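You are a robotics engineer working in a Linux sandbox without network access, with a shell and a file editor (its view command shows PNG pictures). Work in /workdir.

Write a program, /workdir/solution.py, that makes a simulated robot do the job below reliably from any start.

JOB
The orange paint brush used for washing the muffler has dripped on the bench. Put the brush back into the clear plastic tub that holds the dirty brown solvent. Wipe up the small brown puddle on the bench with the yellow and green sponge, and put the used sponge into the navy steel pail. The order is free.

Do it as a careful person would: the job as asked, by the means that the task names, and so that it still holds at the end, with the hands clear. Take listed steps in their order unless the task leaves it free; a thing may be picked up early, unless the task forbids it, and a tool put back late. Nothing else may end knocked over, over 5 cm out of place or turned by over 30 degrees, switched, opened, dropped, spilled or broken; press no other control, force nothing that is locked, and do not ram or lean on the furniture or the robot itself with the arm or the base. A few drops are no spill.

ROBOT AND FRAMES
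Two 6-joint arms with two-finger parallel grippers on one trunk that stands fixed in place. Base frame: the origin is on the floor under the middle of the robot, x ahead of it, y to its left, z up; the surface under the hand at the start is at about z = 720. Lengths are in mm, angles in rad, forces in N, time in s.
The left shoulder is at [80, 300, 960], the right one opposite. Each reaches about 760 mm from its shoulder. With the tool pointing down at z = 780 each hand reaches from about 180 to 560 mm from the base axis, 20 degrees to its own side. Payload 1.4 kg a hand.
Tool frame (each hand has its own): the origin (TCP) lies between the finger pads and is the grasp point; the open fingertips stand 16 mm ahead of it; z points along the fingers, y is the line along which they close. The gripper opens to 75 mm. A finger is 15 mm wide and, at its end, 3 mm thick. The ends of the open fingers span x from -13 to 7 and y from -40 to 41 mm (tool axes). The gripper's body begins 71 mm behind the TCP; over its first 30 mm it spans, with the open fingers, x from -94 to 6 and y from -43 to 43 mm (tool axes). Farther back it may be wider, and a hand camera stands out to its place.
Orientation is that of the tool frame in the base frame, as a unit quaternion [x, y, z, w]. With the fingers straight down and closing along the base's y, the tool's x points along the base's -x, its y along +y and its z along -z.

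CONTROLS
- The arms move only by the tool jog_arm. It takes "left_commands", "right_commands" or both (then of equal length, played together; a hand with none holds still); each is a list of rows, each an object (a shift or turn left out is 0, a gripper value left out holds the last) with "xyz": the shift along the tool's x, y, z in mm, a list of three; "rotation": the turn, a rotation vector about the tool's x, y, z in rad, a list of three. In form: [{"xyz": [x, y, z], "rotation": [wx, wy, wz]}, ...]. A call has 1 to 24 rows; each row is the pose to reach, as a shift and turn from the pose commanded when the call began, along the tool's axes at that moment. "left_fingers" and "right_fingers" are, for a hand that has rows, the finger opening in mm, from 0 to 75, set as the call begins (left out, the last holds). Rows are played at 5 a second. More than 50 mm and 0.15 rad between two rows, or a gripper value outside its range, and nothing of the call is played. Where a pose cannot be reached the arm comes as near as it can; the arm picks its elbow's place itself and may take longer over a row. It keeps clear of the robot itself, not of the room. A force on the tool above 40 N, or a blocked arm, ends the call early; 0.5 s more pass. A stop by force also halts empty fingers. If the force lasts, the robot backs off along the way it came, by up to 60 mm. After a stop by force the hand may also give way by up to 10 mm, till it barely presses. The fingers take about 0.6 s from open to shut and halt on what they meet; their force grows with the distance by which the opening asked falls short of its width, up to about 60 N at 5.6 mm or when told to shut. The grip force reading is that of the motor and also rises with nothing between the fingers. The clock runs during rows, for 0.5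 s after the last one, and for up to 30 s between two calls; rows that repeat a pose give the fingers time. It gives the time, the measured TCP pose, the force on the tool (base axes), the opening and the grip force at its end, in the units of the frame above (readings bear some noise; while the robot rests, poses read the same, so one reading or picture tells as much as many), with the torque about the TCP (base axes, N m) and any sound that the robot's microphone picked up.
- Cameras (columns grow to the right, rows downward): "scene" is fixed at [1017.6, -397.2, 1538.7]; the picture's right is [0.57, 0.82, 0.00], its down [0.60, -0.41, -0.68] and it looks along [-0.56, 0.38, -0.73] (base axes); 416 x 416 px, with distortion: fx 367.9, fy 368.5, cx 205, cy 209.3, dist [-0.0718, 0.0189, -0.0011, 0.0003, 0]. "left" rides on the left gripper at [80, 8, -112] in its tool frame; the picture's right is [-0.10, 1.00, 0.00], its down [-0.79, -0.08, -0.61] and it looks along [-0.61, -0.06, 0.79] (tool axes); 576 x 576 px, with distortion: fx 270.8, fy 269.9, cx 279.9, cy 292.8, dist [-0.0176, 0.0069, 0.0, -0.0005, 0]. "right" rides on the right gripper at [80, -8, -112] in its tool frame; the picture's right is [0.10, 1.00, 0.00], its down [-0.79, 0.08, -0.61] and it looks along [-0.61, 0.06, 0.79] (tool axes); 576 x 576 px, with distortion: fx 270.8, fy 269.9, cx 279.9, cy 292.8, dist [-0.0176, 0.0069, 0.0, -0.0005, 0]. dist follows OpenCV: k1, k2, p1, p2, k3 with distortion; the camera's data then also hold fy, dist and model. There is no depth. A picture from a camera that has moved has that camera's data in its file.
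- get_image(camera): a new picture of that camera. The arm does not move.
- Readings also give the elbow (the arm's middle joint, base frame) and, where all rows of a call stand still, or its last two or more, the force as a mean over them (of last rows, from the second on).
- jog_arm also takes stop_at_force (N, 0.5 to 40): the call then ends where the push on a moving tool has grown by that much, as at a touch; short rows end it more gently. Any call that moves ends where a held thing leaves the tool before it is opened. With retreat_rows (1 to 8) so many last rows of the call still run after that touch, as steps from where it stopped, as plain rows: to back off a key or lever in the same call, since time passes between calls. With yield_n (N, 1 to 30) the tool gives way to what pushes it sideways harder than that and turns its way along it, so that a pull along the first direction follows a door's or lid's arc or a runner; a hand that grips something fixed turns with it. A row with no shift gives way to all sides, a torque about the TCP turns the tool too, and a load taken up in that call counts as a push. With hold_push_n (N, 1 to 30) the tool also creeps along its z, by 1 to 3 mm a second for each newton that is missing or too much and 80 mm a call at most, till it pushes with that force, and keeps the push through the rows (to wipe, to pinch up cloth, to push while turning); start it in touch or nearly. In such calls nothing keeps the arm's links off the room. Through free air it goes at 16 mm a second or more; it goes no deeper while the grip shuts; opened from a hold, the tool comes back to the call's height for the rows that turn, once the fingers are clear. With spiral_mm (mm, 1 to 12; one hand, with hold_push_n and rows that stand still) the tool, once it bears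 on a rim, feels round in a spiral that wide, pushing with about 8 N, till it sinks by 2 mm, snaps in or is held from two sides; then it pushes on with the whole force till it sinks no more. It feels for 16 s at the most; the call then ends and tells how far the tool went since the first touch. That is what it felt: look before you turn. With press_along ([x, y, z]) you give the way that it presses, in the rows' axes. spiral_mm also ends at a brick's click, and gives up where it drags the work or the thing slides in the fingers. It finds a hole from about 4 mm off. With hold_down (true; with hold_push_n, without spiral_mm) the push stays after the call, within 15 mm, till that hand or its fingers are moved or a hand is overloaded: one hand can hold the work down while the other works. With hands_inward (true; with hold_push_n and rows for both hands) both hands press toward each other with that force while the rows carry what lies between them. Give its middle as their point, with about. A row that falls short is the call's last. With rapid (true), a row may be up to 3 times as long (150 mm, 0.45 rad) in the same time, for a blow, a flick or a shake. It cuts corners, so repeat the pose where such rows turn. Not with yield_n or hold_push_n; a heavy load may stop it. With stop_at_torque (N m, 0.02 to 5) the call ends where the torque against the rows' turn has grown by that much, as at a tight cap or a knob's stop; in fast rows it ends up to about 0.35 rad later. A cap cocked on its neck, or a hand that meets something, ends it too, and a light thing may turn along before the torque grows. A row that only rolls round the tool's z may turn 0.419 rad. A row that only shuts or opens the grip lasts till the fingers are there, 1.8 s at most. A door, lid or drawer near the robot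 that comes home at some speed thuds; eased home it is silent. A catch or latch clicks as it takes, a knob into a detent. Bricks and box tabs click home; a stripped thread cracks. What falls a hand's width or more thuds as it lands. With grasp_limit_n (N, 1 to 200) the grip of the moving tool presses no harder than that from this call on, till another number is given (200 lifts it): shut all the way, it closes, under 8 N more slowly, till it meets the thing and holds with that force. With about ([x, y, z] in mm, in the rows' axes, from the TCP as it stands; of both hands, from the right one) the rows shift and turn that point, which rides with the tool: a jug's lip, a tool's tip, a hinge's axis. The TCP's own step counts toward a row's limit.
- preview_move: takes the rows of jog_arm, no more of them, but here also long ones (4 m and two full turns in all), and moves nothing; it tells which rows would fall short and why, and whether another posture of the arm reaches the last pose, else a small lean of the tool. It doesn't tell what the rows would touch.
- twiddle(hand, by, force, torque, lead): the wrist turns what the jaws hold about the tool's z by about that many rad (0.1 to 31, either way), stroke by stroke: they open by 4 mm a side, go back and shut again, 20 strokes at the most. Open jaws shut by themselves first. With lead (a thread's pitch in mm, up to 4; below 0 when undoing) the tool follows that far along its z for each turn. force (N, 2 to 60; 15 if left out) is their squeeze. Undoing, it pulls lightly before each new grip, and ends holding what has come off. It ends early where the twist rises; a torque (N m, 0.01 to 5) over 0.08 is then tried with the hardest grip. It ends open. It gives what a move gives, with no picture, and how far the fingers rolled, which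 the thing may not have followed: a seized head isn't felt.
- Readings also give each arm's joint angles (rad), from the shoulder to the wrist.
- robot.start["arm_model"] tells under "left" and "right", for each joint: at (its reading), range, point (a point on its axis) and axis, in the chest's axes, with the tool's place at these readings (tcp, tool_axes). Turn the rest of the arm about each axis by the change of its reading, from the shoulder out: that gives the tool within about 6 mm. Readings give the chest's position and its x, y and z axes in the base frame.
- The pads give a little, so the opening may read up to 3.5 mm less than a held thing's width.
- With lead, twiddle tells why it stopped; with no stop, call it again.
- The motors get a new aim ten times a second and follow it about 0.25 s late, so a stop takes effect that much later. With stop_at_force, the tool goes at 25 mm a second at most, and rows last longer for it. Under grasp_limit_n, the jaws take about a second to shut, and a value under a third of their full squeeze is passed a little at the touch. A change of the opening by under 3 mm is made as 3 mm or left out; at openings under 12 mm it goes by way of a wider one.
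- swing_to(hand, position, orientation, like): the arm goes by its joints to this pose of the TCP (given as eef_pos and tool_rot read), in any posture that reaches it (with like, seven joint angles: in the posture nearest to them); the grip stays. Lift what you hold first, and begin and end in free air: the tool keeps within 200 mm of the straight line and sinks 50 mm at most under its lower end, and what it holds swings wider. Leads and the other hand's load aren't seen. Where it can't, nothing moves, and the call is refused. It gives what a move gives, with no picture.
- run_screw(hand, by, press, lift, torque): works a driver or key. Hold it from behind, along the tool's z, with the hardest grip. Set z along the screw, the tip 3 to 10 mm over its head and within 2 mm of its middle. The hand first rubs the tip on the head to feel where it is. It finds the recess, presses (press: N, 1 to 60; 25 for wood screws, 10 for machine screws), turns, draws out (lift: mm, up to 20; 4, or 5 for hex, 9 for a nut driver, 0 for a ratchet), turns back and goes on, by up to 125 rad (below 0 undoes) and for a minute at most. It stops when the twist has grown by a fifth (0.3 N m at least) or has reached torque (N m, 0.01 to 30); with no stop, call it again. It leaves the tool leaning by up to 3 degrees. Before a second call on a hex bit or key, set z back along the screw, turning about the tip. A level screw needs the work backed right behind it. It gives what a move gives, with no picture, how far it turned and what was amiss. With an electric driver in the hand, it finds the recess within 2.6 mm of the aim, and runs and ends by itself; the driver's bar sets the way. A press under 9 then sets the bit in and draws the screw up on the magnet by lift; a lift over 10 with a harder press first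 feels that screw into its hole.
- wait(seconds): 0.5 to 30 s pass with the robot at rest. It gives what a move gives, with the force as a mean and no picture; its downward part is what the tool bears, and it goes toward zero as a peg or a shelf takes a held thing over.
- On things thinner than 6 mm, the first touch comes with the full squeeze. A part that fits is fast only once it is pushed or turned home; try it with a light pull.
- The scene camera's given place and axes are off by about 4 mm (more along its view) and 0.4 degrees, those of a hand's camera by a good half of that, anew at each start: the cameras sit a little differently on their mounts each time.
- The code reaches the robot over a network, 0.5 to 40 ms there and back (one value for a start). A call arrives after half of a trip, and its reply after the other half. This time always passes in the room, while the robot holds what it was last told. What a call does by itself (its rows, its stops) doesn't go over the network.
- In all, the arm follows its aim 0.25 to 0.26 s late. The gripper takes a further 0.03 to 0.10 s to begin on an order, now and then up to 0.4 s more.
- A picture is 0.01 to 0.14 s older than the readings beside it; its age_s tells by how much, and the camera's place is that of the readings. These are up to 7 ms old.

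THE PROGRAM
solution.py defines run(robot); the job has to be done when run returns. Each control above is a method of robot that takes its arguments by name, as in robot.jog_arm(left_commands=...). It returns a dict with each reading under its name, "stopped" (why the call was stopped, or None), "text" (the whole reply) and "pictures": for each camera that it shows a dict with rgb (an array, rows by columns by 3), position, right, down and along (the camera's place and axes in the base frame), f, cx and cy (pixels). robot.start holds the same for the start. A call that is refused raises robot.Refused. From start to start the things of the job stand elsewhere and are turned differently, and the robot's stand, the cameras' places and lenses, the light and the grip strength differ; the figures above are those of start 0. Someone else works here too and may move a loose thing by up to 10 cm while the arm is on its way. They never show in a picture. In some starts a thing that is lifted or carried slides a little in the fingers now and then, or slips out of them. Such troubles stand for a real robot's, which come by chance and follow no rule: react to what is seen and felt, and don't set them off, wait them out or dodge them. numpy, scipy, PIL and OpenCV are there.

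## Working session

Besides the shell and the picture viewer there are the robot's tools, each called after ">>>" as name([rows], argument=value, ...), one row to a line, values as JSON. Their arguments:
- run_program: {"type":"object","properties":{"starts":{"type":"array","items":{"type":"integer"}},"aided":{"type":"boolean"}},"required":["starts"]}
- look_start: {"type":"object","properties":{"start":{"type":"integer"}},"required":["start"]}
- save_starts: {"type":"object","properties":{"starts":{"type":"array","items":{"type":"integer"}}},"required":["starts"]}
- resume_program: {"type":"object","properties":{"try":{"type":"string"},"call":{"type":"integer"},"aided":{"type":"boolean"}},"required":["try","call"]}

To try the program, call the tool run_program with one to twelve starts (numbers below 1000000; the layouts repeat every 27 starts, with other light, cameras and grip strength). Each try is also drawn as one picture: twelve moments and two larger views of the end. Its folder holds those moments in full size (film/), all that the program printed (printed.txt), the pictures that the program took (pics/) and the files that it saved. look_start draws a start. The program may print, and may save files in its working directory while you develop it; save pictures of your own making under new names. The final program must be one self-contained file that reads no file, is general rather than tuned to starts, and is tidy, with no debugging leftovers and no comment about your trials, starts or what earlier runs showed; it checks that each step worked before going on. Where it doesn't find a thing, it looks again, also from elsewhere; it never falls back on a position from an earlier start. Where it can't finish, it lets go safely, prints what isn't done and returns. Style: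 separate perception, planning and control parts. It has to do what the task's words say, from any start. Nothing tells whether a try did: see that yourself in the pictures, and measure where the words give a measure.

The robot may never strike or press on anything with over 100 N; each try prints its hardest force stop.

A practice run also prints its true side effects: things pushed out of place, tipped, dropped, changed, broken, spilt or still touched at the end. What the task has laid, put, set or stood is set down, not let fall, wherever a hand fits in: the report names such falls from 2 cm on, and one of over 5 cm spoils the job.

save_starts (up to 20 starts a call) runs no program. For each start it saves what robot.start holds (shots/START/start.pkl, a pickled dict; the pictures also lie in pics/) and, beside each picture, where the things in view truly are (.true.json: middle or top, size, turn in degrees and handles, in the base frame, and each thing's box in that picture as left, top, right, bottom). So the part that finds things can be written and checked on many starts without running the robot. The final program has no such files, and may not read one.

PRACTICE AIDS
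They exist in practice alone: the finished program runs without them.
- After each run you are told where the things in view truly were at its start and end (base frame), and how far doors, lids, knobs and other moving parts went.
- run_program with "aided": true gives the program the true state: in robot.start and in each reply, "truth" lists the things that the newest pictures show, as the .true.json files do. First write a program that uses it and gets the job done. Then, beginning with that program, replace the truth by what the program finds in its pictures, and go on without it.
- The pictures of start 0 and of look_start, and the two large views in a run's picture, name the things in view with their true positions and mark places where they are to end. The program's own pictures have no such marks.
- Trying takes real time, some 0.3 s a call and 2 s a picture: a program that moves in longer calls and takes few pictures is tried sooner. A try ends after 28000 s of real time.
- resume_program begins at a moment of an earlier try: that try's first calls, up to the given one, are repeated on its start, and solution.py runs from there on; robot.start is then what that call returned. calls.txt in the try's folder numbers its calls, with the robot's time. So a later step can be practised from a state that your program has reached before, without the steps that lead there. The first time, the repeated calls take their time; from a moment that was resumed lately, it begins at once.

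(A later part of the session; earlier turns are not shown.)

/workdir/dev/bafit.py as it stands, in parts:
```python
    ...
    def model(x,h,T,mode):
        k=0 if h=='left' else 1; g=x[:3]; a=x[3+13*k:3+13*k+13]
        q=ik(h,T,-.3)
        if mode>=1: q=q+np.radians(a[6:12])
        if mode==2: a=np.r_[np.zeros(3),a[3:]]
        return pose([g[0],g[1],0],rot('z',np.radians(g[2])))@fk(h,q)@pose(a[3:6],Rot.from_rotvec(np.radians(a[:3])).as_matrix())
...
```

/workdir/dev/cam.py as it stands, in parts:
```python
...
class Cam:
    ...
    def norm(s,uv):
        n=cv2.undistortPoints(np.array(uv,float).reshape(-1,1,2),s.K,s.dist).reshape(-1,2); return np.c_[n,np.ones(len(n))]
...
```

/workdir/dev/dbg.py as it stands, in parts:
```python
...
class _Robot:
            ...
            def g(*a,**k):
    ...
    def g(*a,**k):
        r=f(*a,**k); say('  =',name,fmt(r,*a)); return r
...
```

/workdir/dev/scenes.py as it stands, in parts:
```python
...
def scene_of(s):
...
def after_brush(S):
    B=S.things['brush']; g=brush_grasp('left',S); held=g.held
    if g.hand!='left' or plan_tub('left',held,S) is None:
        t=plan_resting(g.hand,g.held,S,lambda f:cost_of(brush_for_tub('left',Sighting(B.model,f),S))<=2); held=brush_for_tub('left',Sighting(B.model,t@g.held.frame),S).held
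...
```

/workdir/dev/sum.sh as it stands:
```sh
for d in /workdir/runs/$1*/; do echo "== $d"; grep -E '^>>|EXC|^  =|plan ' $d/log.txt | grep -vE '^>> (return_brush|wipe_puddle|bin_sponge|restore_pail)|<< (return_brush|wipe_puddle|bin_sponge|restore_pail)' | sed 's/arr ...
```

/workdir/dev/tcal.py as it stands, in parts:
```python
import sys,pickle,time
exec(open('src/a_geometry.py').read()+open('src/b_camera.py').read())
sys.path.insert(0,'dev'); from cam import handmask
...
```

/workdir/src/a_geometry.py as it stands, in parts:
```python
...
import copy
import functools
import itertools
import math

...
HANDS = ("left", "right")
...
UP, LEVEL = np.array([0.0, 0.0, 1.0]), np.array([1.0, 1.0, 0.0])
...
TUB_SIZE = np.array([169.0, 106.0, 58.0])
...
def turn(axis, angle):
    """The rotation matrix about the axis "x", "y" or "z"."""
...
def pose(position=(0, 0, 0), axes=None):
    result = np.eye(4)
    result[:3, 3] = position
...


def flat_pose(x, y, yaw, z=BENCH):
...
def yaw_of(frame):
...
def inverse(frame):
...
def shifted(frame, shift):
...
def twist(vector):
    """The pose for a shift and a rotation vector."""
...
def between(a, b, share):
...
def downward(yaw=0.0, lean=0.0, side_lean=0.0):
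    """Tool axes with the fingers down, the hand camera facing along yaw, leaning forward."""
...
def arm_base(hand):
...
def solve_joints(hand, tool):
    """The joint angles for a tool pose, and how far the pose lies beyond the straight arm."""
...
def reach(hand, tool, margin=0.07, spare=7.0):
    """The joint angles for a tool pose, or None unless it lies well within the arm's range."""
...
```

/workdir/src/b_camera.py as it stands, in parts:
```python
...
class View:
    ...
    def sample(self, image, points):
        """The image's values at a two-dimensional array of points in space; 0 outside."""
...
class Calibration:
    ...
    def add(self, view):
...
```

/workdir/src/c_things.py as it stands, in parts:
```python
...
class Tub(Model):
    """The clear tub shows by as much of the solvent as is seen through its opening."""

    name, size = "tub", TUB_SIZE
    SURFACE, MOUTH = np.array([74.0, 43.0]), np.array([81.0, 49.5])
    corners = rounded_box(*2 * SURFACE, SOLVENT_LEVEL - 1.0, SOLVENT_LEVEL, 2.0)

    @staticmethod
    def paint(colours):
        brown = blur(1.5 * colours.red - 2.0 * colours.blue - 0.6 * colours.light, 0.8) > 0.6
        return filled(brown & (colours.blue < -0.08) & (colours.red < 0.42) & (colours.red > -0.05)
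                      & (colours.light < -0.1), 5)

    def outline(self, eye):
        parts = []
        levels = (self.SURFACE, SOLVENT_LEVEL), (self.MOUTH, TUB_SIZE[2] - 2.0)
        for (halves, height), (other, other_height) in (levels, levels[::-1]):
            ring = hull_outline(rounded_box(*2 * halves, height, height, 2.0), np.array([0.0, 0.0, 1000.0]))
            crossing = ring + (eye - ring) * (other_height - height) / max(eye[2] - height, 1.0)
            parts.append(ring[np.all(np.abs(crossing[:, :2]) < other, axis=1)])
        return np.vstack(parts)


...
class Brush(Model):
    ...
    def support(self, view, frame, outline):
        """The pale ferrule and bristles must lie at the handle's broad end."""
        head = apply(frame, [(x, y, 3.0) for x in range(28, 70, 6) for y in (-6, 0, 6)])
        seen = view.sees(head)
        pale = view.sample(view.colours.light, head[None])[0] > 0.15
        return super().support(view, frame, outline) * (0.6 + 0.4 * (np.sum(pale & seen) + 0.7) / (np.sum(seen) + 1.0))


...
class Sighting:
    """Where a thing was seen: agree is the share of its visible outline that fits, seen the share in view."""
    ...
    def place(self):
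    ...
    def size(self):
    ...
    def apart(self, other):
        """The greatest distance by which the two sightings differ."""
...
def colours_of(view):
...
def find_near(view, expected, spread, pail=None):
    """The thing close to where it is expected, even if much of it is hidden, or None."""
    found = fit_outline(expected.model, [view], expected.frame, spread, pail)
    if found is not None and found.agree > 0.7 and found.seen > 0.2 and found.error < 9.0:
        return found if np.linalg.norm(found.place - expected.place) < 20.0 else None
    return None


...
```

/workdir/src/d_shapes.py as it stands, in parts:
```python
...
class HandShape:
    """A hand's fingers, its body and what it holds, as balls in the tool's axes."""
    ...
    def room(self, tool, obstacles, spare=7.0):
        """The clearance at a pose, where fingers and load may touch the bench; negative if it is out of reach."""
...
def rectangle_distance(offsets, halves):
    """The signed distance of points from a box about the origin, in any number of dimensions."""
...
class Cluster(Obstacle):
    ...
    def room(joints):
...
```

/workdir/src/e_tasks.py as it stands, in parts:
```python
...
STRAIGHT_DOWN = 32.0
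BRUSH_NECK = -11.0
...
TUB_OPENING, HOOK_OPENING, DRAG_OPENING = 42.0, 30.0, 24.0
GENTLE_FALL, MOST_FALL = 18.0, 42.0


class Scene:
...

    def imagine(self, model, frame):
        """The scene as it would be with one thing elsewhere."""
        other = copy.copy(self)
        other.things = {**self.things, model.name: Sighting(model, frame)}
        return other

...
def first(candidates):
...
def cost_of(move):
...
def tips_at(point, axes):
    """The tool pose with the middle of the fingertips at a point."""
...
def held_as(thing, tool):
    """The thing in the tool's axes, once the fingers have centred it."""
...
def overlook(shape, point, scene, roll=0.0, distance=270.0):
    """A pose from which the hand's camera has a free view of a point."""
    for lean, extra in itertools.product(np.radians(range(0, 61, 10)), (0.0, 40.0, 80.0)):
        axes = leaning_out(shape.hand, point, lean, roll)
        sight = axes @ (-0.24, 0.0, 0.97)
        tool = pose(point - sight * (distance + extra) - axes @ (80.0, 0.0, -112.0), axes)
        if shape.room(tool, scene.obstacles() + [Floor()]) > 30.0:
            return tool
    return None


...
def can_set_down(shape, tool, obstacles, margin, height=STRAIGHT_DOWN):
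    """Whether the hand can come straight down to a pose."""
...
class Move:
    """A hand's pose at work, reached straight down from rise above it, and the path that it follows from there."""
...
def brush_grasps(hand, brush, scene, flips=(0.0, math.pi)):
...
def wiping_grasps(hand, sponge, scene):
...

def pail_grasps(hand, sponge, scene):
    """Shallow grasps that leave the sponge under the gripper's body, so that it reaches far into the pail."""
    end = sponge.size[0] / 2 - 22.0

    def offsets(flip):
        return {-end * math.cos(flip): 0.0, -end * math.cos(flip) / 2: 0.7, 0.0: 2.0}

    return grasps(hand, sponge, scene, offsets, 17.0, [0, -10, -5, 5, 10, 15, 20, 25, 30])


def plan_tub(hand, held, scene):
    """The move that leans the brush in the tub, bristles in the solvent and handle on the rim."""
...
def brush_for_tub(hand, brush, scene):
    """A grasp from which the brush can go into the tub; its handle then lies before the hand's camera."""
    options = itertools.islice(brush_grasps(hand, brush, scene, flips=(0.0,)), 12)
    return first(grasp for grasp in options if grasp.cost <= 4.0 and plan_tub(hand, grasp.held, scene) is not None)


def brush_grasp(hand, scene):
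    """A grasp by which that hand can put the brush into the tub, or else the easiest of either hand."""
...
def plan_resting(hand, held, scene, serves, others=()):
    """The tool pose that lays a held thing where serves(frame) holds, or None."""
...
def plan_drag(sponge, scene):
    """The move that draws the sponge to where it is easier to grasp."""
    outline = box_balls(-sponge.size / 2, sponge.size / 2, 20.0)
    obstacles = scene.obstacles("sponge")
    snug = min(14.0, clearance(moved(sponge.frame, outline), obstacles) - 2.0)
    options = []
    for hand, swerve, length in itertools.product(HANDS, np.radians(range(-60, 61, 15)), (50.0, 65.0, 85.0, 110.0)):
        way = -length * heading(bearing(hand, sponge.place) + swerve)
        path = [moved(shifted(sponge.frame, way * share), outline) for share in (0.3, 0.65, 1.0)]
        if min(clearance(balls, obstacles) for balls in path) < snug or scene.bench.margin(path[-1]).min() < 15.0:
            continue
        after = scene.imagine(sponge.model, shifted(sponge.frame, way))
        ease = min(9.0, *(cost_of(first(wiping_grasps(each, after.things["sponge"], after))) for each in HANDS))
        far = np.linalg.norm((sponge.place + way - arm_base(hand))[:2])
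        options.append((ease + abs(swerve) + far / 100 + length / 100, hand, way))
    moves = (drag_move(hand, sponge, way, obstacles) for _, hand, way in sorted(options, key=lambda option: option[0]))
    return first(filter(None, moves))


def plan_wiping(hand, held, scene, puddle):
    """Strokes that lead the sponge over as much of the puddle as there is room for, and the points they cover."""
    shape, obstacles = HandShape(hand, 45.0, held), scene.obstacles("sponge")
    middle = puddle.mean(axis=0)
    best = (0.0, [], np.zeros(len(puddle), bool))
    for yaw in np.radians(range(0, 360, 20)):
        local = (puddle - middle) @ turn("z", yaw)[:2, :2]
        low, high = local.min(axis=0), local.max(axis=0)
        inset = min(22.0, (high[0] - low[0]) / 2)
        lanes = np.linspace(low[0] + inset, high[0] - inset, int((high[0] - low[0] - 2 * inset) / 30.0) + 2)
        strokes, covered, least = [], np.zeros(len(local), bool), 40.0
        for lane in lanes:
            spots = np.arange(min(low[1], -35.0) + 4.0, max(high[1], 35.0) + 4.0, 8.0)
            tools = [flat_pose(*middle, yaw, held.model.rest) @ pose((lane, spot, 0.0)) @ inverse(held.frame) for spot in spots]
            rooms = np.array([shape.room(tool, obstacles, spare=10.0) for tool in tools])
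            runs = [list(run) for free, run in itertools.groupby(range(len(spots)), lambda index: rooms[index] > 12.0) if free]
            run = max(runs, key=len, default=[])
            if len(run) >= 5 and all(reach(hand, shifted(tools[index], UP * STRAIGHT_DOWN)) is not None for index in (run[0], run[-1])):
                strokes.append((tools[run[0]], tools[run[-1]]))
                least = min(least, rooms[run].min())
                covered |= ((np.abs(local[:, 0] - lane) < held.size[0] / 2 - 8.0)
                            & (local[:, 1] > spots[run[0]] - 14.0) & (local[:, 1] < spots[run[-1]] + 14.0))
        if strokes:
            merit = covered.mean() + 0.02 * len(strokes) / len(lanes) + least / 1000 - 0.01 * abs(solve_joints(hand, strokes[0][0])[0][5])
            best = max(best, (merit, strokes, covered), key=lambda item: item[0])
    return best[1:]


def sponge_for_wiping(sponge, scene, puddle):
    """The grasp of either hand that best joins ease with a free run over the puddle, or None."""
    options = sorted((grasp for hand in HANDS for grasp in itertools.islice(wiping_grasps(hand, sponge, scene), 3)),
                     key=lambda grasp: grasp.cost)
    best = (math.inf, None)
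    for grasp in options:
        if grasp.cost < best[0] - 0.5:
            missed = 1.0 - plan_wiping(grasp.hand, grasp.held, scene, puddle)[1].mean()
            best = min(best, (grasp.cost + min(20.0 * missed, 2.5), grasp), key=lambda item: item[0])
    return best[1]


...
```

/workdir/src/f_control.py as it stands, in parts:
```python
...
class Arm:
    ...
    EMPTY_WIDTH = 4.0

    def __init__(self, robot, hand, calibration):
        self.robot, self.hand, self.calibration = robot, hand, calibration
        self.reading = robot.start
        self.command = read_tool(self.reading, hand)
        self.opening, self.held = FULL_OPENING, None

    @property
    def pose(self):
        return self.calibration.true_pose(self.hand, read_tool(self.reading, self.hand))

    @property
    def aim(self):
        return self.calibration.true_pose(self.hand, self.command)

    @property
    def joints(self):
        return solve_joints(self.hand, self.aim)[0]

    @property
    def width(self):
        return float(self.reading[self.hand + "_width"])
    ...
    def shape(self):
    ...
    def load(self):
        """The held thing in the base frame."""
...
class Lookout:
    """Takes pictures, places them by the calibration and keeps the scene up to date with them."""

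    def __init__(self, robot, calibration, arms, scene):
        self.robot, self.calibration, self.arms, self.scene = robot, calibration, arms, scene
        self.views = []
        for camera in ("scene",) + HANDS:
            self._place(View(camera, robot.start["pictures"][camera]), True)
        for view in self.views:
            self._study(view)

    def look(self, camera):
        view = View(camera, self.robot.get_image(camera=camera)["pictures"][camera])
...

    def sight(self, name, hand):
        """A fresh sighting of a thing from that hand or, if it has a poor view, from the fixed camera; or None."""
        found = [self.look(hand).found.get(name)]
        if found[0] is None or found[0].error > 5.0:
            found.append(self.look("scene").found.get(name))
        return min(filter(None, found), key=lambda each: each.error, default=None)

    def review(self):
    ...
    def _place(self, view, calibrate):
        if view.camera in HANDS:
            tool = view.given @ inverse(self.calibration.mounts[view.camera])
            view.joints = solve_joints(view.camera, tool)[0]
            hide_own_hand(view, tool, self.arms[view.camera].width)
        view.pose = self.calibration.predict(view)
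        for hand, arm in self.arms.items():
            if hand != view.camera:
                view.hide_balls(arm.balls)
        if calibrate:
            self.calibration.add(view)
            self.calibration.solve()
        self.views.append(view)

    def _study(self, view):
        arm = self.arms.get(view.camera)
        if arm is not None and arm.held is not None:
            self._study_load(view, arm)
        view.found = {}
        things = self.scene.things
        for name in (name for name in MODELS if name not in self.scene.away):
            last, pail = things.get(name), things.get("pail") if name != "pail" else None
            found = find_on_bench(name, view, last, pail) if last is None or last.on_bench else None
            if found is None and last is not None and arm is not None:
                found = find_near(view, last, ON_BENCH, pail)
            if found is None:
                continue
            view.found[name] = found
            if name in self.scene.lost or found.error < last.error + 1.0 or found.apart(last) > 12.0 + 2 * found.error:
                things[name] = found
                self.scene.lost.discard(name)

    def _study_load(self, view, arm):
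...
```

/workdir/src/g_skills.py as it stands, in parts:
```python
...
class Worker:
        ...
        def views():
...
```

```bash
cd /workdir && dev/sum.sh 019_start131 3500; cat > dev/ttub.py <<'E'
exec(open('/workdir/dev/scenes.py').read())
rng=np.random.default_rng(0)
for s in range(108,135):
    S=scene_of(s); B=S.things['brush']; T=S.things['tub']; P=S.things['pail']
    tool=B.frame@tips_at((BRUSH_NECK-3,0,6-11),downward(0,0,0)); held=held_as(B,tool)
    ok=0; t=time.time(); 
    for k in range(12):
        S2=S.imagine(T.model,shifted(T.frame,np.r_[rng.normal(0,6,2),0])@pose(axes=turn('z',rng.normal(0,.03))))
        h=Sighting(held.model,held.frame@twist(np.r_[rng.normal(0,3),0,rng.normal(0,1),0,rng.normal(0,.04),0]))
        ok+=plan_tub('left',h,S2) is not None
    m=plan_tub('left',held,S)
    print(s,'tub',T.place[:2],round(np.degrees(yaw_of(T.frame))),'r%.0f'%np.linalg.norm(T.place[:2]-arm_base('left')[:2]),'pud',S.puddle.mean(0),'pail',P.place[:2],'ok',ok,m and ('yaw %.0f'%np.degrees(yaw_of(m.tool@held.frame)),np.degrees(solve_joints('left',m.tool)[0]),'%.0f'%solve_joints('left',shifted(m.tool,UP*m.rise))[1]),'%.1f'%(time.time()-t),flush=True)
E
OMP_NUM_THREADS=1 python dev/ttub.py
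```

```text
== /workdir/runs/019_start131/
>> survey t0; = find_puddle 1602, [528.1, -14.2], [88., 96.];>> take brush t24; plan brush right, [ 462.9, -209.4, 737. ], lean 0, cost 0.0;>> lay t39;>> take brush t50; plan brush left, [437.3, -47.8, 737. ], lean 0, cost 0.0;>> lean_brush t70; plan tub left, [440.8, 204.4, 778.4], lean 23, cost 0.0; plan tub left, [457.5, 190.5, 777.1], lean 21, cost 0.0; plan tub left, [438.5, 203.2, 778.4], lean 23, cost 0.0; plan tub left, [457.1, 190.4, 777.1], lean 21, cost 0.0; plan tub left, [438.4, 202.8, 778.4], lean 23, cost 0.0; plan tub left, [456.9, 190. , 777.1], lean 21, cost 0.0; plan tub left, [438.4, 203. , 778.4], lean 23, cost 0.0;<< lean_brush EXC Setback the tub does not stay in place;>> lean_brush t103; plan tub left, [456.9, 190. , 777.1], lean 21, cost 0.0; plan tub left, [437.7, 202.7, 778.4], lean 23, cost 0.0; plan tub left, [456.4, 189.8, 777.1], lean 21, cost 0.0; plan tub left, [437.6, 202.7, 778.4], lean 23, cost 0.0; plan tub left, [456.2, 189.6, 777.1], lean 21, cost 0.0; plan tub left, [437.6, 202.9, 778.4], lean 23, cost 0.0; plan tub left, [456.1, 189.6, 777.1], lean 21, cost 0.0;<< lean_brush EXC Setback the tub does not stay in place;>> lean_brush t135; plan tub left, [455.4, 189.5, 777.1], lean 21, cost 0.0; plan tub left, [437. , 201.7, 778.4], lean 23, cost 0.0; plan tub left, [455.4, 189.2, 777.1], lean 21, cost 0.0; plan tub left, [436.6, 201.4, 778.4], lean 23, cost 0.0; plan tub left, [455.1, 189.1, 777.1], lean 21, cost 0.0;<< lean_brush EXC Setback the tub does not stay in place;>> lean_brush t197; plan tub left, [436.5, 201.6, 778.4], lean 23, cost 0.0; plan tub left, [454.8, 188.9, 777.1], lean 21, cost 0.0; plan tub left, [436. , 201.1, 778.4], lean 23, cost 0.0; plan tub left, [444.6, 205.8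, 778.4], lean 23, cost 0.0; plan tub None;<< lean_brush EXC Setback there is no way to work on the tub;>> lay t218;>> take brush t236; plan brush left, [423.6, -10.3, 737. ], lean 0, cost 0.0;>> lean_brush t252; plan tub left, [435.2, 203.7, 779.3], lean 22, cost 0.0; plan tub left, [446. , 206.4, 779.3], lean 22, cost 0.0; plan tub None;<< lean_brush EXC Setback there is no way to work on the tub;>> lay t268;>> take brush t287; plan brush left, [423.7, -14.2, 737. ], lean 0, cost 0.0;>> lean_brush t305; plan tub left, [435.8, 203.3, 779.7], lean 22, cost 0.0; plan tub left, [445.2, 205.6, 779.7], lean 22, cost 0.0; plan tub None;<< lean_brush EXC Setback there is no way to work on the tub;>> lay t322;>> take brush t341; plan brush left, [422.1, 16.2, 737. ], lean 0, cost 0.0;>> lay t360;>> take brush t375; plan brush left, [420.4, -13.3, 737. ], lean 0, cost 0.0;>> lay t392;>> drag_sponge t408; plan sponge left, [666.4, 5.3, 753.9], lean 50, cost 0.0;>> take sponge t442; plan sponge left, [533. , 81.4, 745. ], lean 20, cost 2.0;>> wipe t465;>> lay t536; = puddle_remains 0;>> move_pail t566; plan pail right, [ 715.7, -255.5, 850. ], lean 50, cost 0.0;>> take sponge t595; plan sponge right, [489.4, 73.8, 748.2], lean 25, cost 2.5;>> lower_sponge t618; plan pail right, [ 521. , -267.8, 943.5], lean 12, cost 15.1; = sponge_in_pail True;>> move_pail t653; plan pail right, [ 431.2, -276.5, 803. ], lean 50, cost 0.0;>> clear_hands t681;

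108 tub [404. 240.] 107 r349 pud [477.  85.] pail [ 691. -130.] ok 12 ('yaw -73', array([-19.,  44.,  99.,  49.,  17.,  53.]), '-122') 0.0
109 tub [393. 253.] 9 r336 pud [421.  36.] pail [ 599. -155.] ok 12 ('yaw 9', array([ -5.,  49.,  90.,  61.,  -5., -13.]), '-98') 0.0
110 tub [530. 260.] 116 r471 pud [489.  35.] pail [ 635. -191.] ok 12 ('yaw 106', array([   3.,   53.,   82.,   41.,  -20., -104.]), '-75') 0.0
111 tub [525. 259.] 148 r467 pud [532.  38.] pail [747. -98.] ok 0 None 0.1
112 tub [508. 196.] 21 r460 pud [533.  46.] pail [ 788. -146.] ok 0 None 0.1
113 tub [405. 249.] 43 r349 pud [495.  26.] pail [ 652. -195.] ok 12 ('yaw 43', array([ -1.,  46.,  94.,  54., -14., -42.]), '-109') 0.0
114 tub [447. 242.] 123 r391 pud [481.  35.] pail [ 684. -106.] ok 12 ('yaw -57', array([-15.,  55.,  77.,  63.,  14.,  40.]), '-66') 0.0
115 tub [463. 256.] 76 r406 pud [433.  31.] pail [ 632. -192.] ok 12 ('yaw 76', array([  3.,  49.,  89.,  48., -20., -72.]), '-94') 0.0
116 tub [414. 192.] 125 r370 pud [480.  21.] pail [ 583. -191.] ok 12 ('yaw -55', array([-22.,  53.,  82.,  63.,  11.,  31.]), '-76') 0.0
117 tub [406. 209.] 112 r358 pud [483.  35.] pail [ 592. -190.] ok 12 ('yaw -68', array([-22.,  47.,  92.,  55.,  15.,  44.]), '-103') 0.0
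118 tub [489. 198.] 104 r441 pud [534.  35.] pail [ 742. -135.] ok 12 ('yaw -76', array([-20.,  63.,  62.,  67.,  17.,  54.]), '-33') 0.0
119 tub [404. 175.] 23 r366 pud [424.  34.] pail [ 526. -156.] ok 12 ('yaw 23', array([-14.,  51.,  85.,  60., -12., -35.]), '-84') 0.0
120 tub [399. 260.] 72 r342 pud [487.  77.] pail [691. -83.] ok 12 ('yaw 72', array([  4.,  39., 108.,  41., -19., -67.]), '-148') 0.0
121 tub [477. 184.] 71 r433 pud [478. -14.] pail [ 660. -202.] ok 12 ('yaw 71', array([ -7.,  53.,  81.,  50., -20., -77.]), '-74') 0.0
122 tub [545. 262.] 170 r487 pud [491.  77.] pail [ 667. -117.] ok 0 None 0.0
123 tub [472. 235.] 53 r418 pud [532.  38.] pail [ 731. -102.] ok 12 ('yaw 53', array([ -2.,  57.,  73.,  62., -17., -53.]), '-55') 0.0
124 tub [356. 214.] 26 r308 pud [436.  38.] pail [ 549. -178.] ok 12 ('yaw 26', array([ -9.,  41., 105.,  51., -12., -34.]), '-140') 0.0
125 tub [386. 210.] 176 r338 pud [482.  38.] pail [ 700. -112.] ok 12 ('yaw -4', array([-14.,  49.,  89.,  62.,  -3.,  -9.]), '-94') 0.0
126 tub [399. 291.] 50 r339 pud [433.  86.] pail [ 674. -152.] ok 12 ('yaw 50', array([  6.,  45.,  98.,  53., -14., -42.]), '-118') 0.0
127 tub [420. 190.] 174 r376 pud [475.  32.] pail [ 645. -176.] ok 12 ('yaw -6', array([-15.,  57.,  74.,  69.,  -3.,  -9.]), '-57') 0.0
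128 tub [393. 180.] 58 r354 pud [477. -23.] pail [ 681. -235.] ok 12 ('yaw 58', array([-10.,  41., 104.,  43., -19., -67.]), '-136') 0.0
129 tub [512. 217.] 161 r460 pud [479. -19.] pail [ 713. -205.] ok 0 None 0.0
130 tub [452. 246.] 76 r396 pud [485.  87.] pail [ 678. -140.] ok 12 ('yaw 76', array([  1.,  46.,  94.,  46., -20., -74.]), '-106') 0.0
131 tub [475. 211.] 26 r424 pud [527. -15.] pail [ 762. -253.] ok 7 ('yaw 16', array([ -5.,  62.,  64.,  69., -16., -20.]), '-38') 0.1
132 tub [357. 197.] 146 r314 pud [440. -22.] pail [ 655. -191.] ok 12 ('yaw -34', array([-22.,  45.,  98.,  57.,   4.,  12.]), '-118') 0.0
133 tub [510. 309.] 60 r451 pud [477.  91.] pail [ 629. -110.] ok 12 ('yaw 50', array([  9.,  61.,  65.,  62., -20., -40.]), '-40') 0.0
134 tub [399. 263.] 157 r341 pud [480.  35.] pail [ 702. -121.] ok 12 ('yaw -23', array([-9., 50., 88., 62.,  5., 13.]), '-93') 0.0
```

```bash
cd /workdir && cp -r src dev/src_019 && python - <<'E'
import re
def sub(f,a,b,n=1):
    s=open(f).read(); assert s.count(a)>=1,(f,a); 
    if n==1: assert s.count(a)==1,(f,a,s.count(a))
    open(f,'w').write(s.replace(a,b))
c='src/c_things.py'
sub(c,'''    name, size = "tub", TUB_SIZE
''','''    name, size, least_seen = "tub", TUB_SIZE, 0.55
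''')
sub(c,'view.sample(view.colours.light, head[None])','view.sample(colours_of(view).light, head[None])')
sub(c,'''    @property
    def on_bench(self):''','''    @property
    def firm(self):
        """Whether the sighting is good enough to overrule an earlier one."""
        return self.error < 5.0 or self.agree > 0.95

    @property
    def on_bench(self):''')
sub(c,'found.seen > 0.2 and found.error < 9.0','found.seen > 0.15 and found.error < 9.0')
f='src/f_control.py'
sub(f,'''    """Takes pictures, places them by the calibration and keeps the scene up to date with them."""
''','''    """Takes pictures, places them by the calibration and keeps the scene up to date with them."""

    RECENT = 9
''')
sub(f,'''    def sight(self, name, hand):
        """A fresh sighting of a thing from that hand or, if it has a poor view, from the fixed camera; or None."""
        found = [self.look(hand).found.get(name)]
        if found[0] is None or found[0].error > 5.0:
            found.append(self.look("scene").found.get(name))
        return min(filter(None, found), key=lambda each: each.error, default=None)
''','''    def sights(self, name, hand):
        """Whether a thing now shows to that hand's camera or, if that has a poor view, to the fixed one."""
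        found = self.look(hand).found.get(name)
        if found is not None and found.error < 5.0:
            return True
        return name in self.look("scene").found or found is not None
''')
sub(f,'''        self.views.append(view)

    def _study''','''        self.views.append(view)
        for old in self.views[:-self.RECENT]:
            old.colours, old.masks = None, {}

    def _study''')
sub(f,'''            if found is None:
                continue
            view.found[name] = found
            if name in self.scene.lost or found.error < last.error + 1.0 or found.apart(last) > 12.0 + 2 * found.error:
                things[name] = found
                self.scene.lost.discard(name)
''','''            if found is not None and self.scene.note(found):
                view.found[name] = found
''')
e='src/e_tasks.py'
sub(e,'''    def imagine(self, model, frame):''','''    def note(self, found):
        """Takes a sighting in, unless a better one is at hand. Returns whether it is believed."""
        name = found.model.name
        if name in self.lost:
            self.things[name] = found
            if found.firm:
                self.lost.discard(name)
            return True
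        last = self.things[name]
        agrees = found.model is last.model and found.apart(last) < 12.0 + 2 * found.error
        if found.error < max(last.error + 1.0, 3.5) if agrees else found.firm:
            self.things[name] = found
        return agrees or found.firm

    def imagine(self, model, frame):''')
sub(e,'''        sight = axes @ (-0.24, 0.0, 0.97)
''','''        sight = axes @ ((-0.05, 0.0, 1.0) if len(shape.load) else (-0.24, 0.0, 0.97))
''')
sub(e,'''    options = itertools.islice(brush_grasps(hand, brush, scene, flips=(0.0,)), 12)
    return first(grasp for grasp in options if grasp.cost <= 4.0 and plan_tub(hand, grasp.held, scene) is not None)
''','''    def roomy(move):
        return move is not None and all(reach(hand, shifted(move.tool, UP * rise), 0.2, 20.0) is not None
                                        for rise in (0.0, move.rise))

    options = list(itertools.takewhile(lambda grasp: grasp.cost <= 4.0, brush_grasps(hand, brush, scene, flips=(0.0,))))
    return first(grasp for fit in (roomy, bool) for grasp in options if fit(plan_tub(hand, grasp.held, scene)))
''')
sub(e,'''    options = sorted((grasp for hand in HANDS for grasp in itertools.islice(wiping_grasps(hand, sponge, scene), 3)),
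                     key=lambda grasp: grasp.cost)
    best = (math.inf, None)
    for grasp in options:
        if grasp.cost < best[0] - 0.5:
            missed = 1.0 - plan_wiping(grasp.hand, grasp.held, scene, puddle)[1].mean()
            best = min(best, (grasp.cost + min(20.0 * missed, 2.5), grasp), key=lambda item: item[0])
    return best[1]
''','''    best, least, tried = None, math.inf, set()
    for grasp in heapq.merge(*(wiping_grasps(hand, sponge, scene) for hand in HANDS), key=cost_of):
        if best is not None and grasp.cost > min(least - 0.5, HARD_GRASP):
            break
        frame = grasp.held.frame
        kind = grasp.hand, round(frame[0, 3] / 15.0), round(frame[2, 0] / frame[0, 0] / 0.17)
        if kind not in tried:
            tried.add(kind)
            cost = grasp.cost + 60.0 * (1.0 - plan_wiping(grasp.hand, grasp.held, scene, puddle)[1].mean())
            if cost < least:
                best, least = grasp, cost
    return best
''')
sub(e,'''def pail_grasps(hand''','''def sponge_hardness(sponge, scene):
    """The cost of the easiest grasp of the sponge by either hand."""
    return min(cost_of(first(wiping_grasps(hand, sponge, scene))) for hand in HANDS)


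def pail_grasps(hand''')
sub(e,'''ease = min(9.0, *(cost_of(first(wiping_grasps(each, after.things["sponge"], after))) for each in HANDS))''','''hardness = min(9.0, sponge_hardness(after.things["sponge"], after))''')
sub(e,'options.append((ease + abs(swerve)','options.append((hardness + abs(swerve)')
sub(e,'''GENTLE_FALL, MOST_FALL = 18.0, 42.0
''','''GENTLE_FALL, MOST_FALL = 18.0, 42.0
HARD_GRASP = 5.0
''')
sub('src/a_geometry.py','import functools\n','import functools\nimport heapq\n')
E
cat > dev/twipe.py <<'E'
exec(open('/workdir/dev/scenes.py').read())
def desc(g): return '%s c%.1f off%.0f lean%.0f'%(g.hand[0],g.cost,g.held.frame[0,3],np.degrees(np.arctan(g.held.frame[2,0]/g.held.frame[0,0])))
for s in map(int,sys.argv[1:]) if len(sys.argv)>1 else range(108,135):
    S=scene_of(s); t=time.time(); gb=brush_grasp('left',S); S=after_brush(S); tb=time.time()-t; Sp=S.things['sponge']
    out=[s,'brush',desc(gb),'pitch %.0f'%np.degrees(np.arcsin(S.things['brush'].frame[2,0])),'%.1fs'%tb,'| sponge',Sp.place[:2],'h%.1f'%sponge_hardness(Sp,S)]
    if sponge_hardness(Sp,S)>HARD_GRASP:
        m=plan_drag(Sp,S)
        if m:
            way=m.path[0][:3,3]-m.tool[:3,3]; S=S.imagine(Sp.model,shifted(Sp.frame,way)); Sp=S.things['sponge']; out+=['drag']
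        else: out+=['NO DRAG']
    left=S.puddle
    for k in range(3):
        t=time.time(); g=sponge_for_wiping(Sp,S,left); t=time.time()-t
        if g is None: out+=['NONE']; break
        st,cov=plan_wiping(g.hand,g.held,S,left)
        out+=['|',desc(g),'cov %.2f'%cov.mean(),[round(np.linalg.norm((a-b)[:3,3])) for a,b in st],'%.1fs'%t]
        left=left[~cov]
        if len(left)<8: break
        tool=plan_resting(g.hand,g.held,S,lambda f:True); S=S.imagine(Sp.model,tool@g.held.frame); Sp=S.things['sponge']
    print(*out,flush=True)
E
OMP_NUM_THREADS=1 python dev/twipe.py
```

```text
108 brush l c2.5 off-18 lean-25 pitch -20 0.0s | sponge [612. 162.] h4.0 | l c4.0 off-3 lean-0 cov 0.98 [80, 64, 48] 0.4s | l c0.0 off-3 lean-0 cov 0.00 [] 1.9s | l c0.0 off-3 lean-0 cov 0.00 [] 1.9s
109 brush r c0.0 off5 lean-0 pitch -20 0.3s | sponge [567.  47.] h1.5 | l c1.5 off-2 lean15 cov 1.00 [96, 88, 72] 0.1s
110 brush r c0.5 off5 lean-5 pitch -20 0.3s | sponge [662.  -1.] h4.5 | l c4.5 off-7 lean-45 cov 1.00 [88, 88, 88] 0.1s
111 brush r c0.0 off-17 lean-0 pitch -20 0.3s | sponge [657.  66.] h4.0 | l c4.0 off-6 lean-40 cov 1.00 [88, 88, 88] 0.1s
112 brush r c0.0 off-17 lean-0 pitch -20 0.3s | sponge [687.  71.] h9.7 drag | l c2.5 off-5 lean-25 cov 1.00 [64, 64, 80] 0.1s
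113 brush r c0.0 off5 lean-0 pitch -20 0.3s | sponge [625.  49.] h3.5 | l c3.5 off-6 lean-35 cov 1.00 [96, 96, 96] 0.1s
114 brush r c0.0 off-17 lean-0 pitch -20 0.3s | sponge [607. 157.] h4.0 | l c4.0 off-3 lean-0 cov 1.00 [72, 80, 88] 0.1s
115 brush l c1.0 off-18 lean-10 pitch -20 0.0s | sponge [578.  56.] h2.0 | l c2.0 off-5 lean-20 cov 1.00 [96, 96, 96] 0.1s
116 brush r c0.0 off-17 lean-0 pitch -20 0.3s | sponge [590.  59.] h4.0 | l c4.0 off-3 lean-0 cov 0.95 [48, 64, 72] 0.3s | l c0.0 off-3 lean-0 cov 1.00 [32, 32] 0.0s
117 brush r c0.0 off-17 lean-0 pitch -20 0.3s | sponge [615.  65.] h4.0 | r c4.5 off-7 lean-45 cov 1.00 [96, 96, 88] 0.2s
118 brush r c0.0 off-17 lean-0 pitch -20 0.3s | sponge [674. 198.] hinf drag | l c3.5 off-4 lean-15 cov 0.87 [32, 72] 0.4s | l c2.5 off-5 lean-25 cov 0.92 [56, 40, 32] 1.6s | r c4.0 off-6 lean-40 cov 0.58 [64] 1.4s
119 brush r c0.0 off-17 lean-0 pitch -20 0.3s | sponge [579.  84.] h2.0 | l c2.0 off-5 lean-20 cov 0.98 [88, 88, 72] 0.3s | l c0.0 off-3 lean-0 cov 0.00 [] 2.3s | l c0.0 off-3 lean-0 cov 0.00 [] 2.3s
120 brush l c2.5 off-18 lean-25 pitch -20 0.0s | sponge [533. 215.] h0.0 | l c0.0 off-3 lean-0 cov 1.00 [80, 88, 80] 0.1s
121 brush r c0.0 off5 lean-0 pitch -20 0.3s | sponge [615. 125.] h4.2 | l c4.2 off-16 lean-30 cov 1.00 [80, 88, 88] 0.1s
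122 brush r c0.0 off5 lean-0 pitch -20 0.4s | sponge [645. 105.] hinf drag | l c0.0 off-3 lean-0 cov 1.00 [88, 88, 88] 0.1s
123 brush r c0.0 off5 lean-0 pitch -20 0.3s | sponge [623. 133.] h4.0 | l c4.5 off-3 lean5 cov 0.71 [40, 48, 48] 0.1s | l c2.5 off-5 lean-25 cov 1.00 [72, 64] 0.3s
124 brush l c0.0 off-17 lean-0 pitch -20 0.0s | sponge [548. 137.] h1.0 | l c1.0 off-4 lean-10 cov 1.00 [88, 88, 88, 88] 0.2s
125 brush r c1.5 off6 lean15 pitch -20 0.3s | sponge [582. 142.] h2.0 | l c2.0 off-3 lean-0 cov 1.00 [72, 80, 88] 0.1s
126 brush l c2.5 off-18 lean-25 pitch -20 0.0s | sponge [579. 117.] h2.0 | l c2.0 off-5 lean-20 cov 1.00 [96, 96, 96] 0.1s
127 brush l c4.0 off-17 lean-0 pitch -20 0.0s | sponge [620.  69.] h3.7 | l c3.7 off-16 lean-25 cov 1.00 [88, 88, 96] 0.1s
128 brush r c0.0 off-17 lean-0 pitch -20 0.3s | sponge [588.  72.] h2.5 | l c2.5 off-5 lean-25 cov 1.00 [72, 80, 88] 0.1s
129 brush r c0.5 off5 lean-5 pitch -20 0.4s | sponge [623.   3.] h6.5 drag | l c1.5 off-2 lean15 cov 1.00 [72, 88, 88] 0.3s
130 brush l c0.0 off-17 lean-0 pitch -20 0.1s | sponge [621. 267.] h2.0 | l c2.7 off-16 lean-15 cov 0.79 [88, 88] 0.7s | l c0.0 off-3 lean-0 cov 0.00 [] 2.1s | l c0.0 off-3 lean-0 cov 0.00 [] 2.2s
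131 brush r c0.0 off-17 lean-0 pitch -20 0.3s | sponge [674.   9.] hinf drag | l c3.0 off-5 lean-30 cov 1.00 [72, 96, 96] 0.1s
132 brush l c0.0 off-17 lean-0 pitch -20 0.1s | sponge [557. 116.] h0.0 | l c0.0 off-3 lean-0 cov 0.98 [80, 80, 72] 0.3s | r c0.0 off-3 lean-0 cov 1.00 [64, 64] 0.1s
133 brush l c0.0 off-17 lean-0 pitch -20 0.1s | sponge [615. 132.] h2.5 | l c2.5 off-5 lean-25 cov 1.00 [96, 96, 96] 0.2s
134 brush r c0.0 off-17 lean-0 pitch -20 0.3s | sponge [609. 217.] h1.5 | l c1.5 off-2 lean15 cov 1.00 [88, 96, 96] 0.1s
```

```bash
cd /workdir && cat > dev/vwipe.py <<'E'
exec(open('/workdir/dev/scenes.py').read())
ims=[]
for s in map(int,sys.argv[1:]):
    S=after_brush(scene_of(s)); Sp=S.things['sponge']
    if sponge_hardness(Sp,S)>HARD_GRASP:
        m=plan_drag(Sp,S); way=m.path[0][:3,3]-m.tool[:3,3]; S=S.imagine(Sp.model,shifted(Sp.frame,way)); Sp=S.things['sponge']
    g=sponge_for_wiping(Sp,S,S.puddle); st,cov=plan_wiping(g.hand,g.held,S,S.puddle)
    im=np.full((520,520,3),255,np.uint8); c=S.puddle.mean(0)
    P=lambda p:np.round((c-np.asarray(p)[...,:2])[...,::-1]*1.4+260).astype(np.int32)
    for p,k in zip(S.puddle,cov): cv2.circle(im,tuple(map(int,P(p))),1,(0,160,0) if k else (0,0,255),-1)
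    for n,t in S.things.items(): cv2.polylines(im,[cv2.convexHull(P(t.corners))],True,(0,0,0),1)
    for a,b in st:
        for t in (a,b): cv2.polylines(im,[cv2.convexHull(P(Sighting(Sp.model,t@g.held.frame).corners))],True,(255,0,0),1)
    cv2.putText(im,'%d %.2f'%(s,cov.mean()),(5,20),0,.6,(0,0,0),1); ims.append(im)
while len(ims)%3: ims.append(ims[0]*0)
cv2.imwrite('/workdir/v/a.png',np.vstack([np.hstack(ims[i:i+3]) for i in range(0,len(ims),3)]))
E
OMP_NUM_THREADS=1 python dev/vwipe.py 108 119 130 118 116 132
```

```text
(no output)
```

View /workdir/v/a.png

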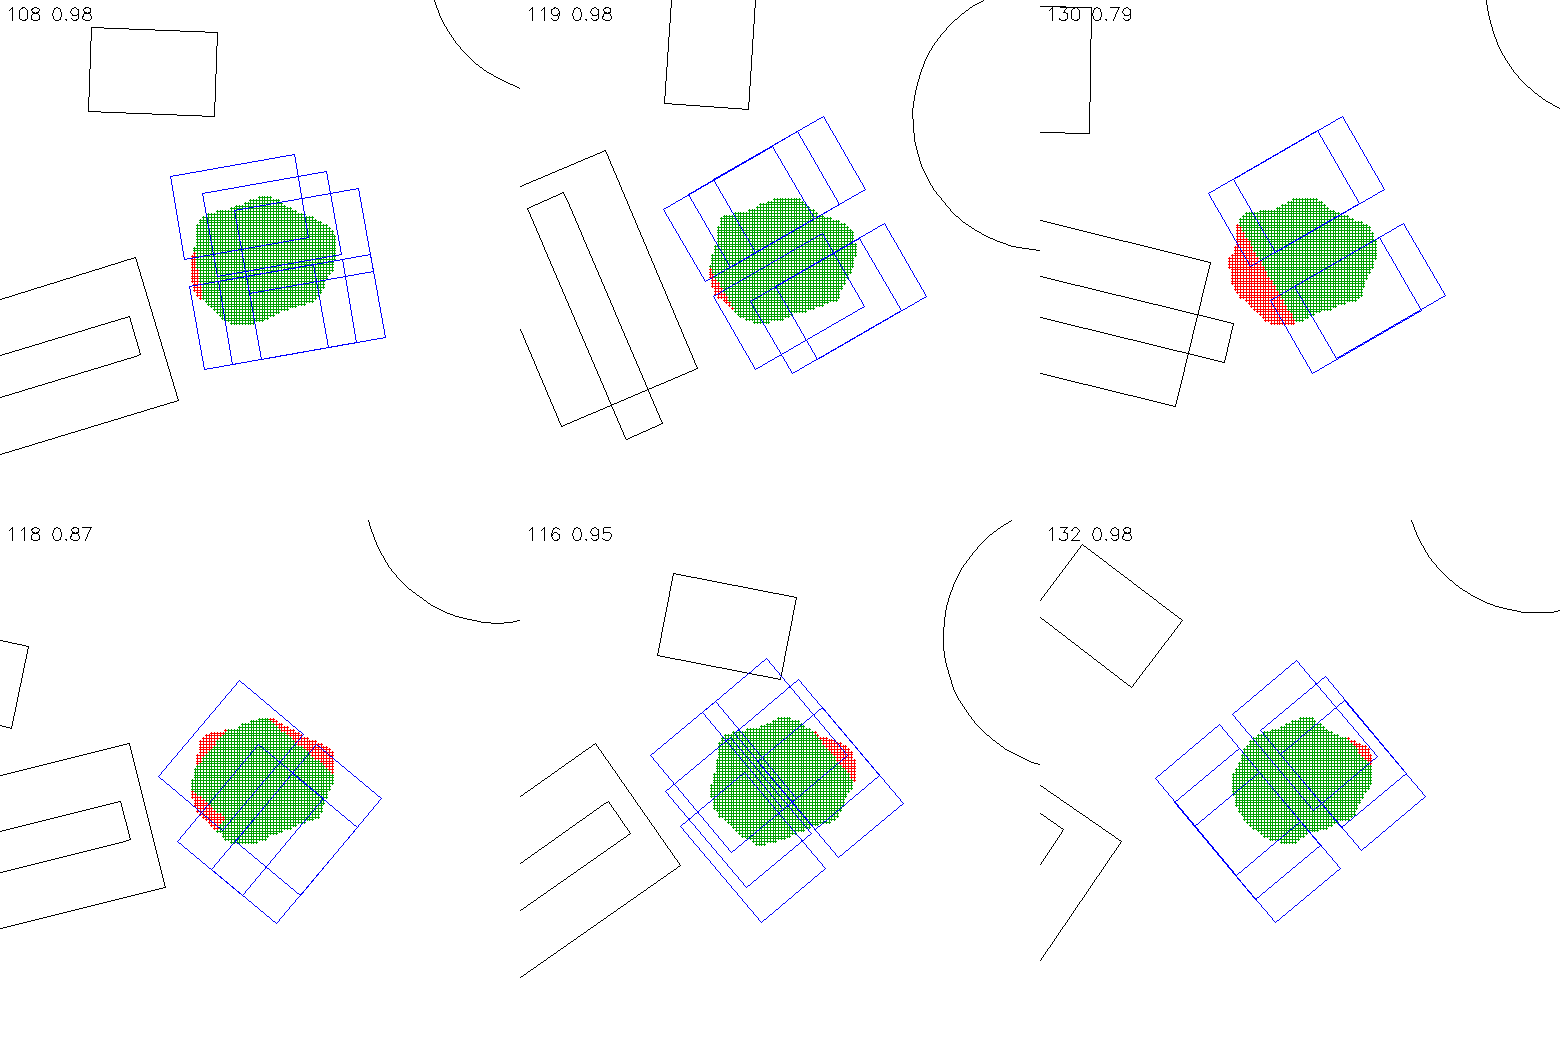

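```bash
cd /workdir && python - <<'E'
e='src/e_tasks.py'
s=open(e).read()
a=s.index('def plan_wiping('); b=s.index('def sponge_for_wiping(')
s=s[:a]+'''class WipingPlan:
    """Strokes that lead a held sponge over as much of the puddle as there is room for."""

    LANES, SPOTS = np.arange(-72.0, 73.0, 6.0), np.arange(-80.0, 81.0, 8.0)
    MARGIN, SOFTNESS, SHORTEST = 11.0, 7.0, 5

    def __init__(self, hand, held, scene, puddle):
        self.hand, self.held, self.middle = hand, held, puddle.mean(axis=0)
        self.shape, self.obstacles = HandShape(hand, 45.0, held), scene.obstacles("sponge", hollow="tub")
        self.shape.load[:, 3] = -self.SOFTNESS
        self.rooms, self.strokes = {}, []
        left = puddle - self.middle
        while len(left) > 0 and len(self.strokes) < 5:
            stroke, worth = self._best_stroke(left)
            if stroke is None:
                break
            self.strokes.append(stroke)
            left = left[worth == 0]
        self.share = 1.0 - len(left) / len(puddle)

    def is_free(self, stroke, scene):
        obstacles = scene.obstacles("sponge", hollow="tub")
        return all(self.shape.room(between(stroke.tool, stroke.path[0], share), obstacles, 0.0) > 3.0
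                   for share in (0.0, 0.5, 1.0))

    def _tool(self, yaw, lane, spot):
        return flat_pose(*self.middle, yaw, self.held.model.rest) @ pose((lane, spot, 0.0)) @ inverse(self.held.frame)

    def _room(self, *place):
        if place not in self.rooms:
            self.rooms[place] = self.shape.room(self._tool(*place), self.obstacles, spare=10.0)
        return self.rooms[place]

    def _worth(self, points, lane, low, high):
        """How surely a stroke wipes each point: not at all close to the sponge's edge, fully well inside it."""
        depth = -rectangle_distance(points - (lane, (low + high) / 2), (self.held.size[0] / 2, (high - low) / 2 + 22.0))
        return np.where(depth > 7.0, np.minimum(0.5 + depth / 50.0, 1.0), 0.0)

    def _best_stroke(self, points):
        options = []
        for yaw in np.radians(range(0, 360, 15)):
            local = points @ turn("z", yaw)[:2, :2]
            centre, half = (local[:, 1].max() + local[:, 1].min()) / 2, max(np.ptp(local[:, 1]) / 2, 36.0)
            spots = self.SPOTS[np.abs(self.SPOTS - centre) <= half + 16.0]
            twisted = 0.02 * abs(solve_joints(self.hand, self._tool(yaw, 0.0, 0.0))[0][5])
            for lane in self.LANES:
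                hope = self._worth(local, lane, -200.0, 200.0).mean() * (1.0 - twisted)
                options.append((hope, twisted, yaw, lane, spots, local, centre, half))
        best, best_worth, most = None, None, 0.02
        for hope, twisted, yaw, lane, spots, local, centre, half in sorted(options, key=lambda option: -option[0]):
            if hope <= most + 0.01:
                break
            runs = itertools.groupby(spots, lambda spot: self._room(yaw, lane, spot) > self.MARGIN)
            run = max((list(run) for free, run in runs if free), key=len, default=[])
            while len(run) > 9 and max(centre - run[0], run[-1] - centre) > half:
                run.pop(0 if centre - run[0] > run[-1] - centre else -1)
            if len(run) >= self.SHORTEST:
                worth = self._worth(local, lane, run[0], run[-1])
                merit = worth.mean() * (1.0 - twisted) * min(1.0, 0.8 + len(run) / 45)
                stroke = self._stroke(yaw, lane, (run[0], run[-1])) if merit > most else None
                if stroke is not None:
                    best, best_worth, most = stroke, worth, merit
        return best, best_worth

    def _stroke(self, yaw, lane, ends):
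        """The stroke from its roomier end; where that is tight, the hand comes down from above the tub's rim."""
        start, end = sorted(ends, key=lambda spot: -self._room(yaw, lane, spot))
        tool = self._tool(yaw, lane, start)
        rise = STRAIGHT_DOWN if self._room(yaw, lane, start) > 24.0 else TUB_SIZE[2] + 14.0
        if not can_set_down(self.shape, tool, self.obstacles, self.MARGIN - 3.0, rise):
            return None
        return Move(self.hand, tool, 0.0, rise, [self._tool(yaw, lane, end)])


'''+s[b:]
s=s.replace('(1.0 - plan_wiping(grasp.hand, grasp.held, scene, puddle)[1].mean())','(1.0 - WipingPlan(grasp.hand, grasp.held, scene, puddle).share)')
s=s.replace("self.share = 1.0 - len(left) / len(puddle)","self.left, self.share = left + self.middle, 1.0 - len(left) / len(puddle)")
open(e,'w').write(s)
s=open('dev/twipe.py').read()
s=s.replace("st,cov=plan_wiping(g.hand,g.held,S,left)","W=WipingPlan(g.hand,g.held,S,left)").replace("'cov %.2f'%cov.mean(),[round(np.linalg.norm((a-b)[:3,3])) for a,b in st]","'cov %.2f'%W.share,['%.0f/%.0f%s'%(np.linalg.norm((m.tool-m.path[0])[:3,3]),np.degrees(yaw_of(m.tool@g.held.frame)),'^'*(m.rise>40)) for m in W.strokes]").replace("left=left[~cov]","left=W.left")
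open('dev/twipe.py','w').write(s)
s=open('dev/vwipe.py').read()
s=s.replace("st,cov=plan_wiping(g.hand,g.held,S,S.puddle)","W=WipingPlan(g.hand,g.held,S,S.puddle); st=[(m.tool,m.path[0]) for m in W.strokes]; cov=np.array([not len(W.left) or np.abs(W.left-p).sum(1).min()>.1 for p in S.puddle])")
open('dev/vwipe.py','w').write(s)
E
OMP_NUM_THREADS=1 python dev/twipe.py | sed "s/brush.*| sponge//; s/'//g"
```

```text
108  [612. 162.] h4.0 | l c4.0 off-3 lean-0 cov 1.00 [88/-15, 88/-105] 0.2s
109  [567.  47.] h1.5 | l c1.5 off-2 lean15 cov 1.00 [96/-150, 64/45, 64/15] 0.4sTraceback (most recent call last):
  File "/workdir/dev/twipe.py", line 16, in <module>
    out+=['|',desc(g),'cov %.2f'%W.share,['%.0f/%.0f%s'%(np.linalg.norm((m.tool-m.path[0])[:3,3]),np.degrees(yaw_of(m.tool@g.held.frame)),'^'*(m.rise>40)) for m in W.strokes],'%.1fs'%t]
                                                                                                                                          ~~~^^~~~~~~~~~~
TypeError: can't multiply sequence by non-int of type 'numpy.bool'
```

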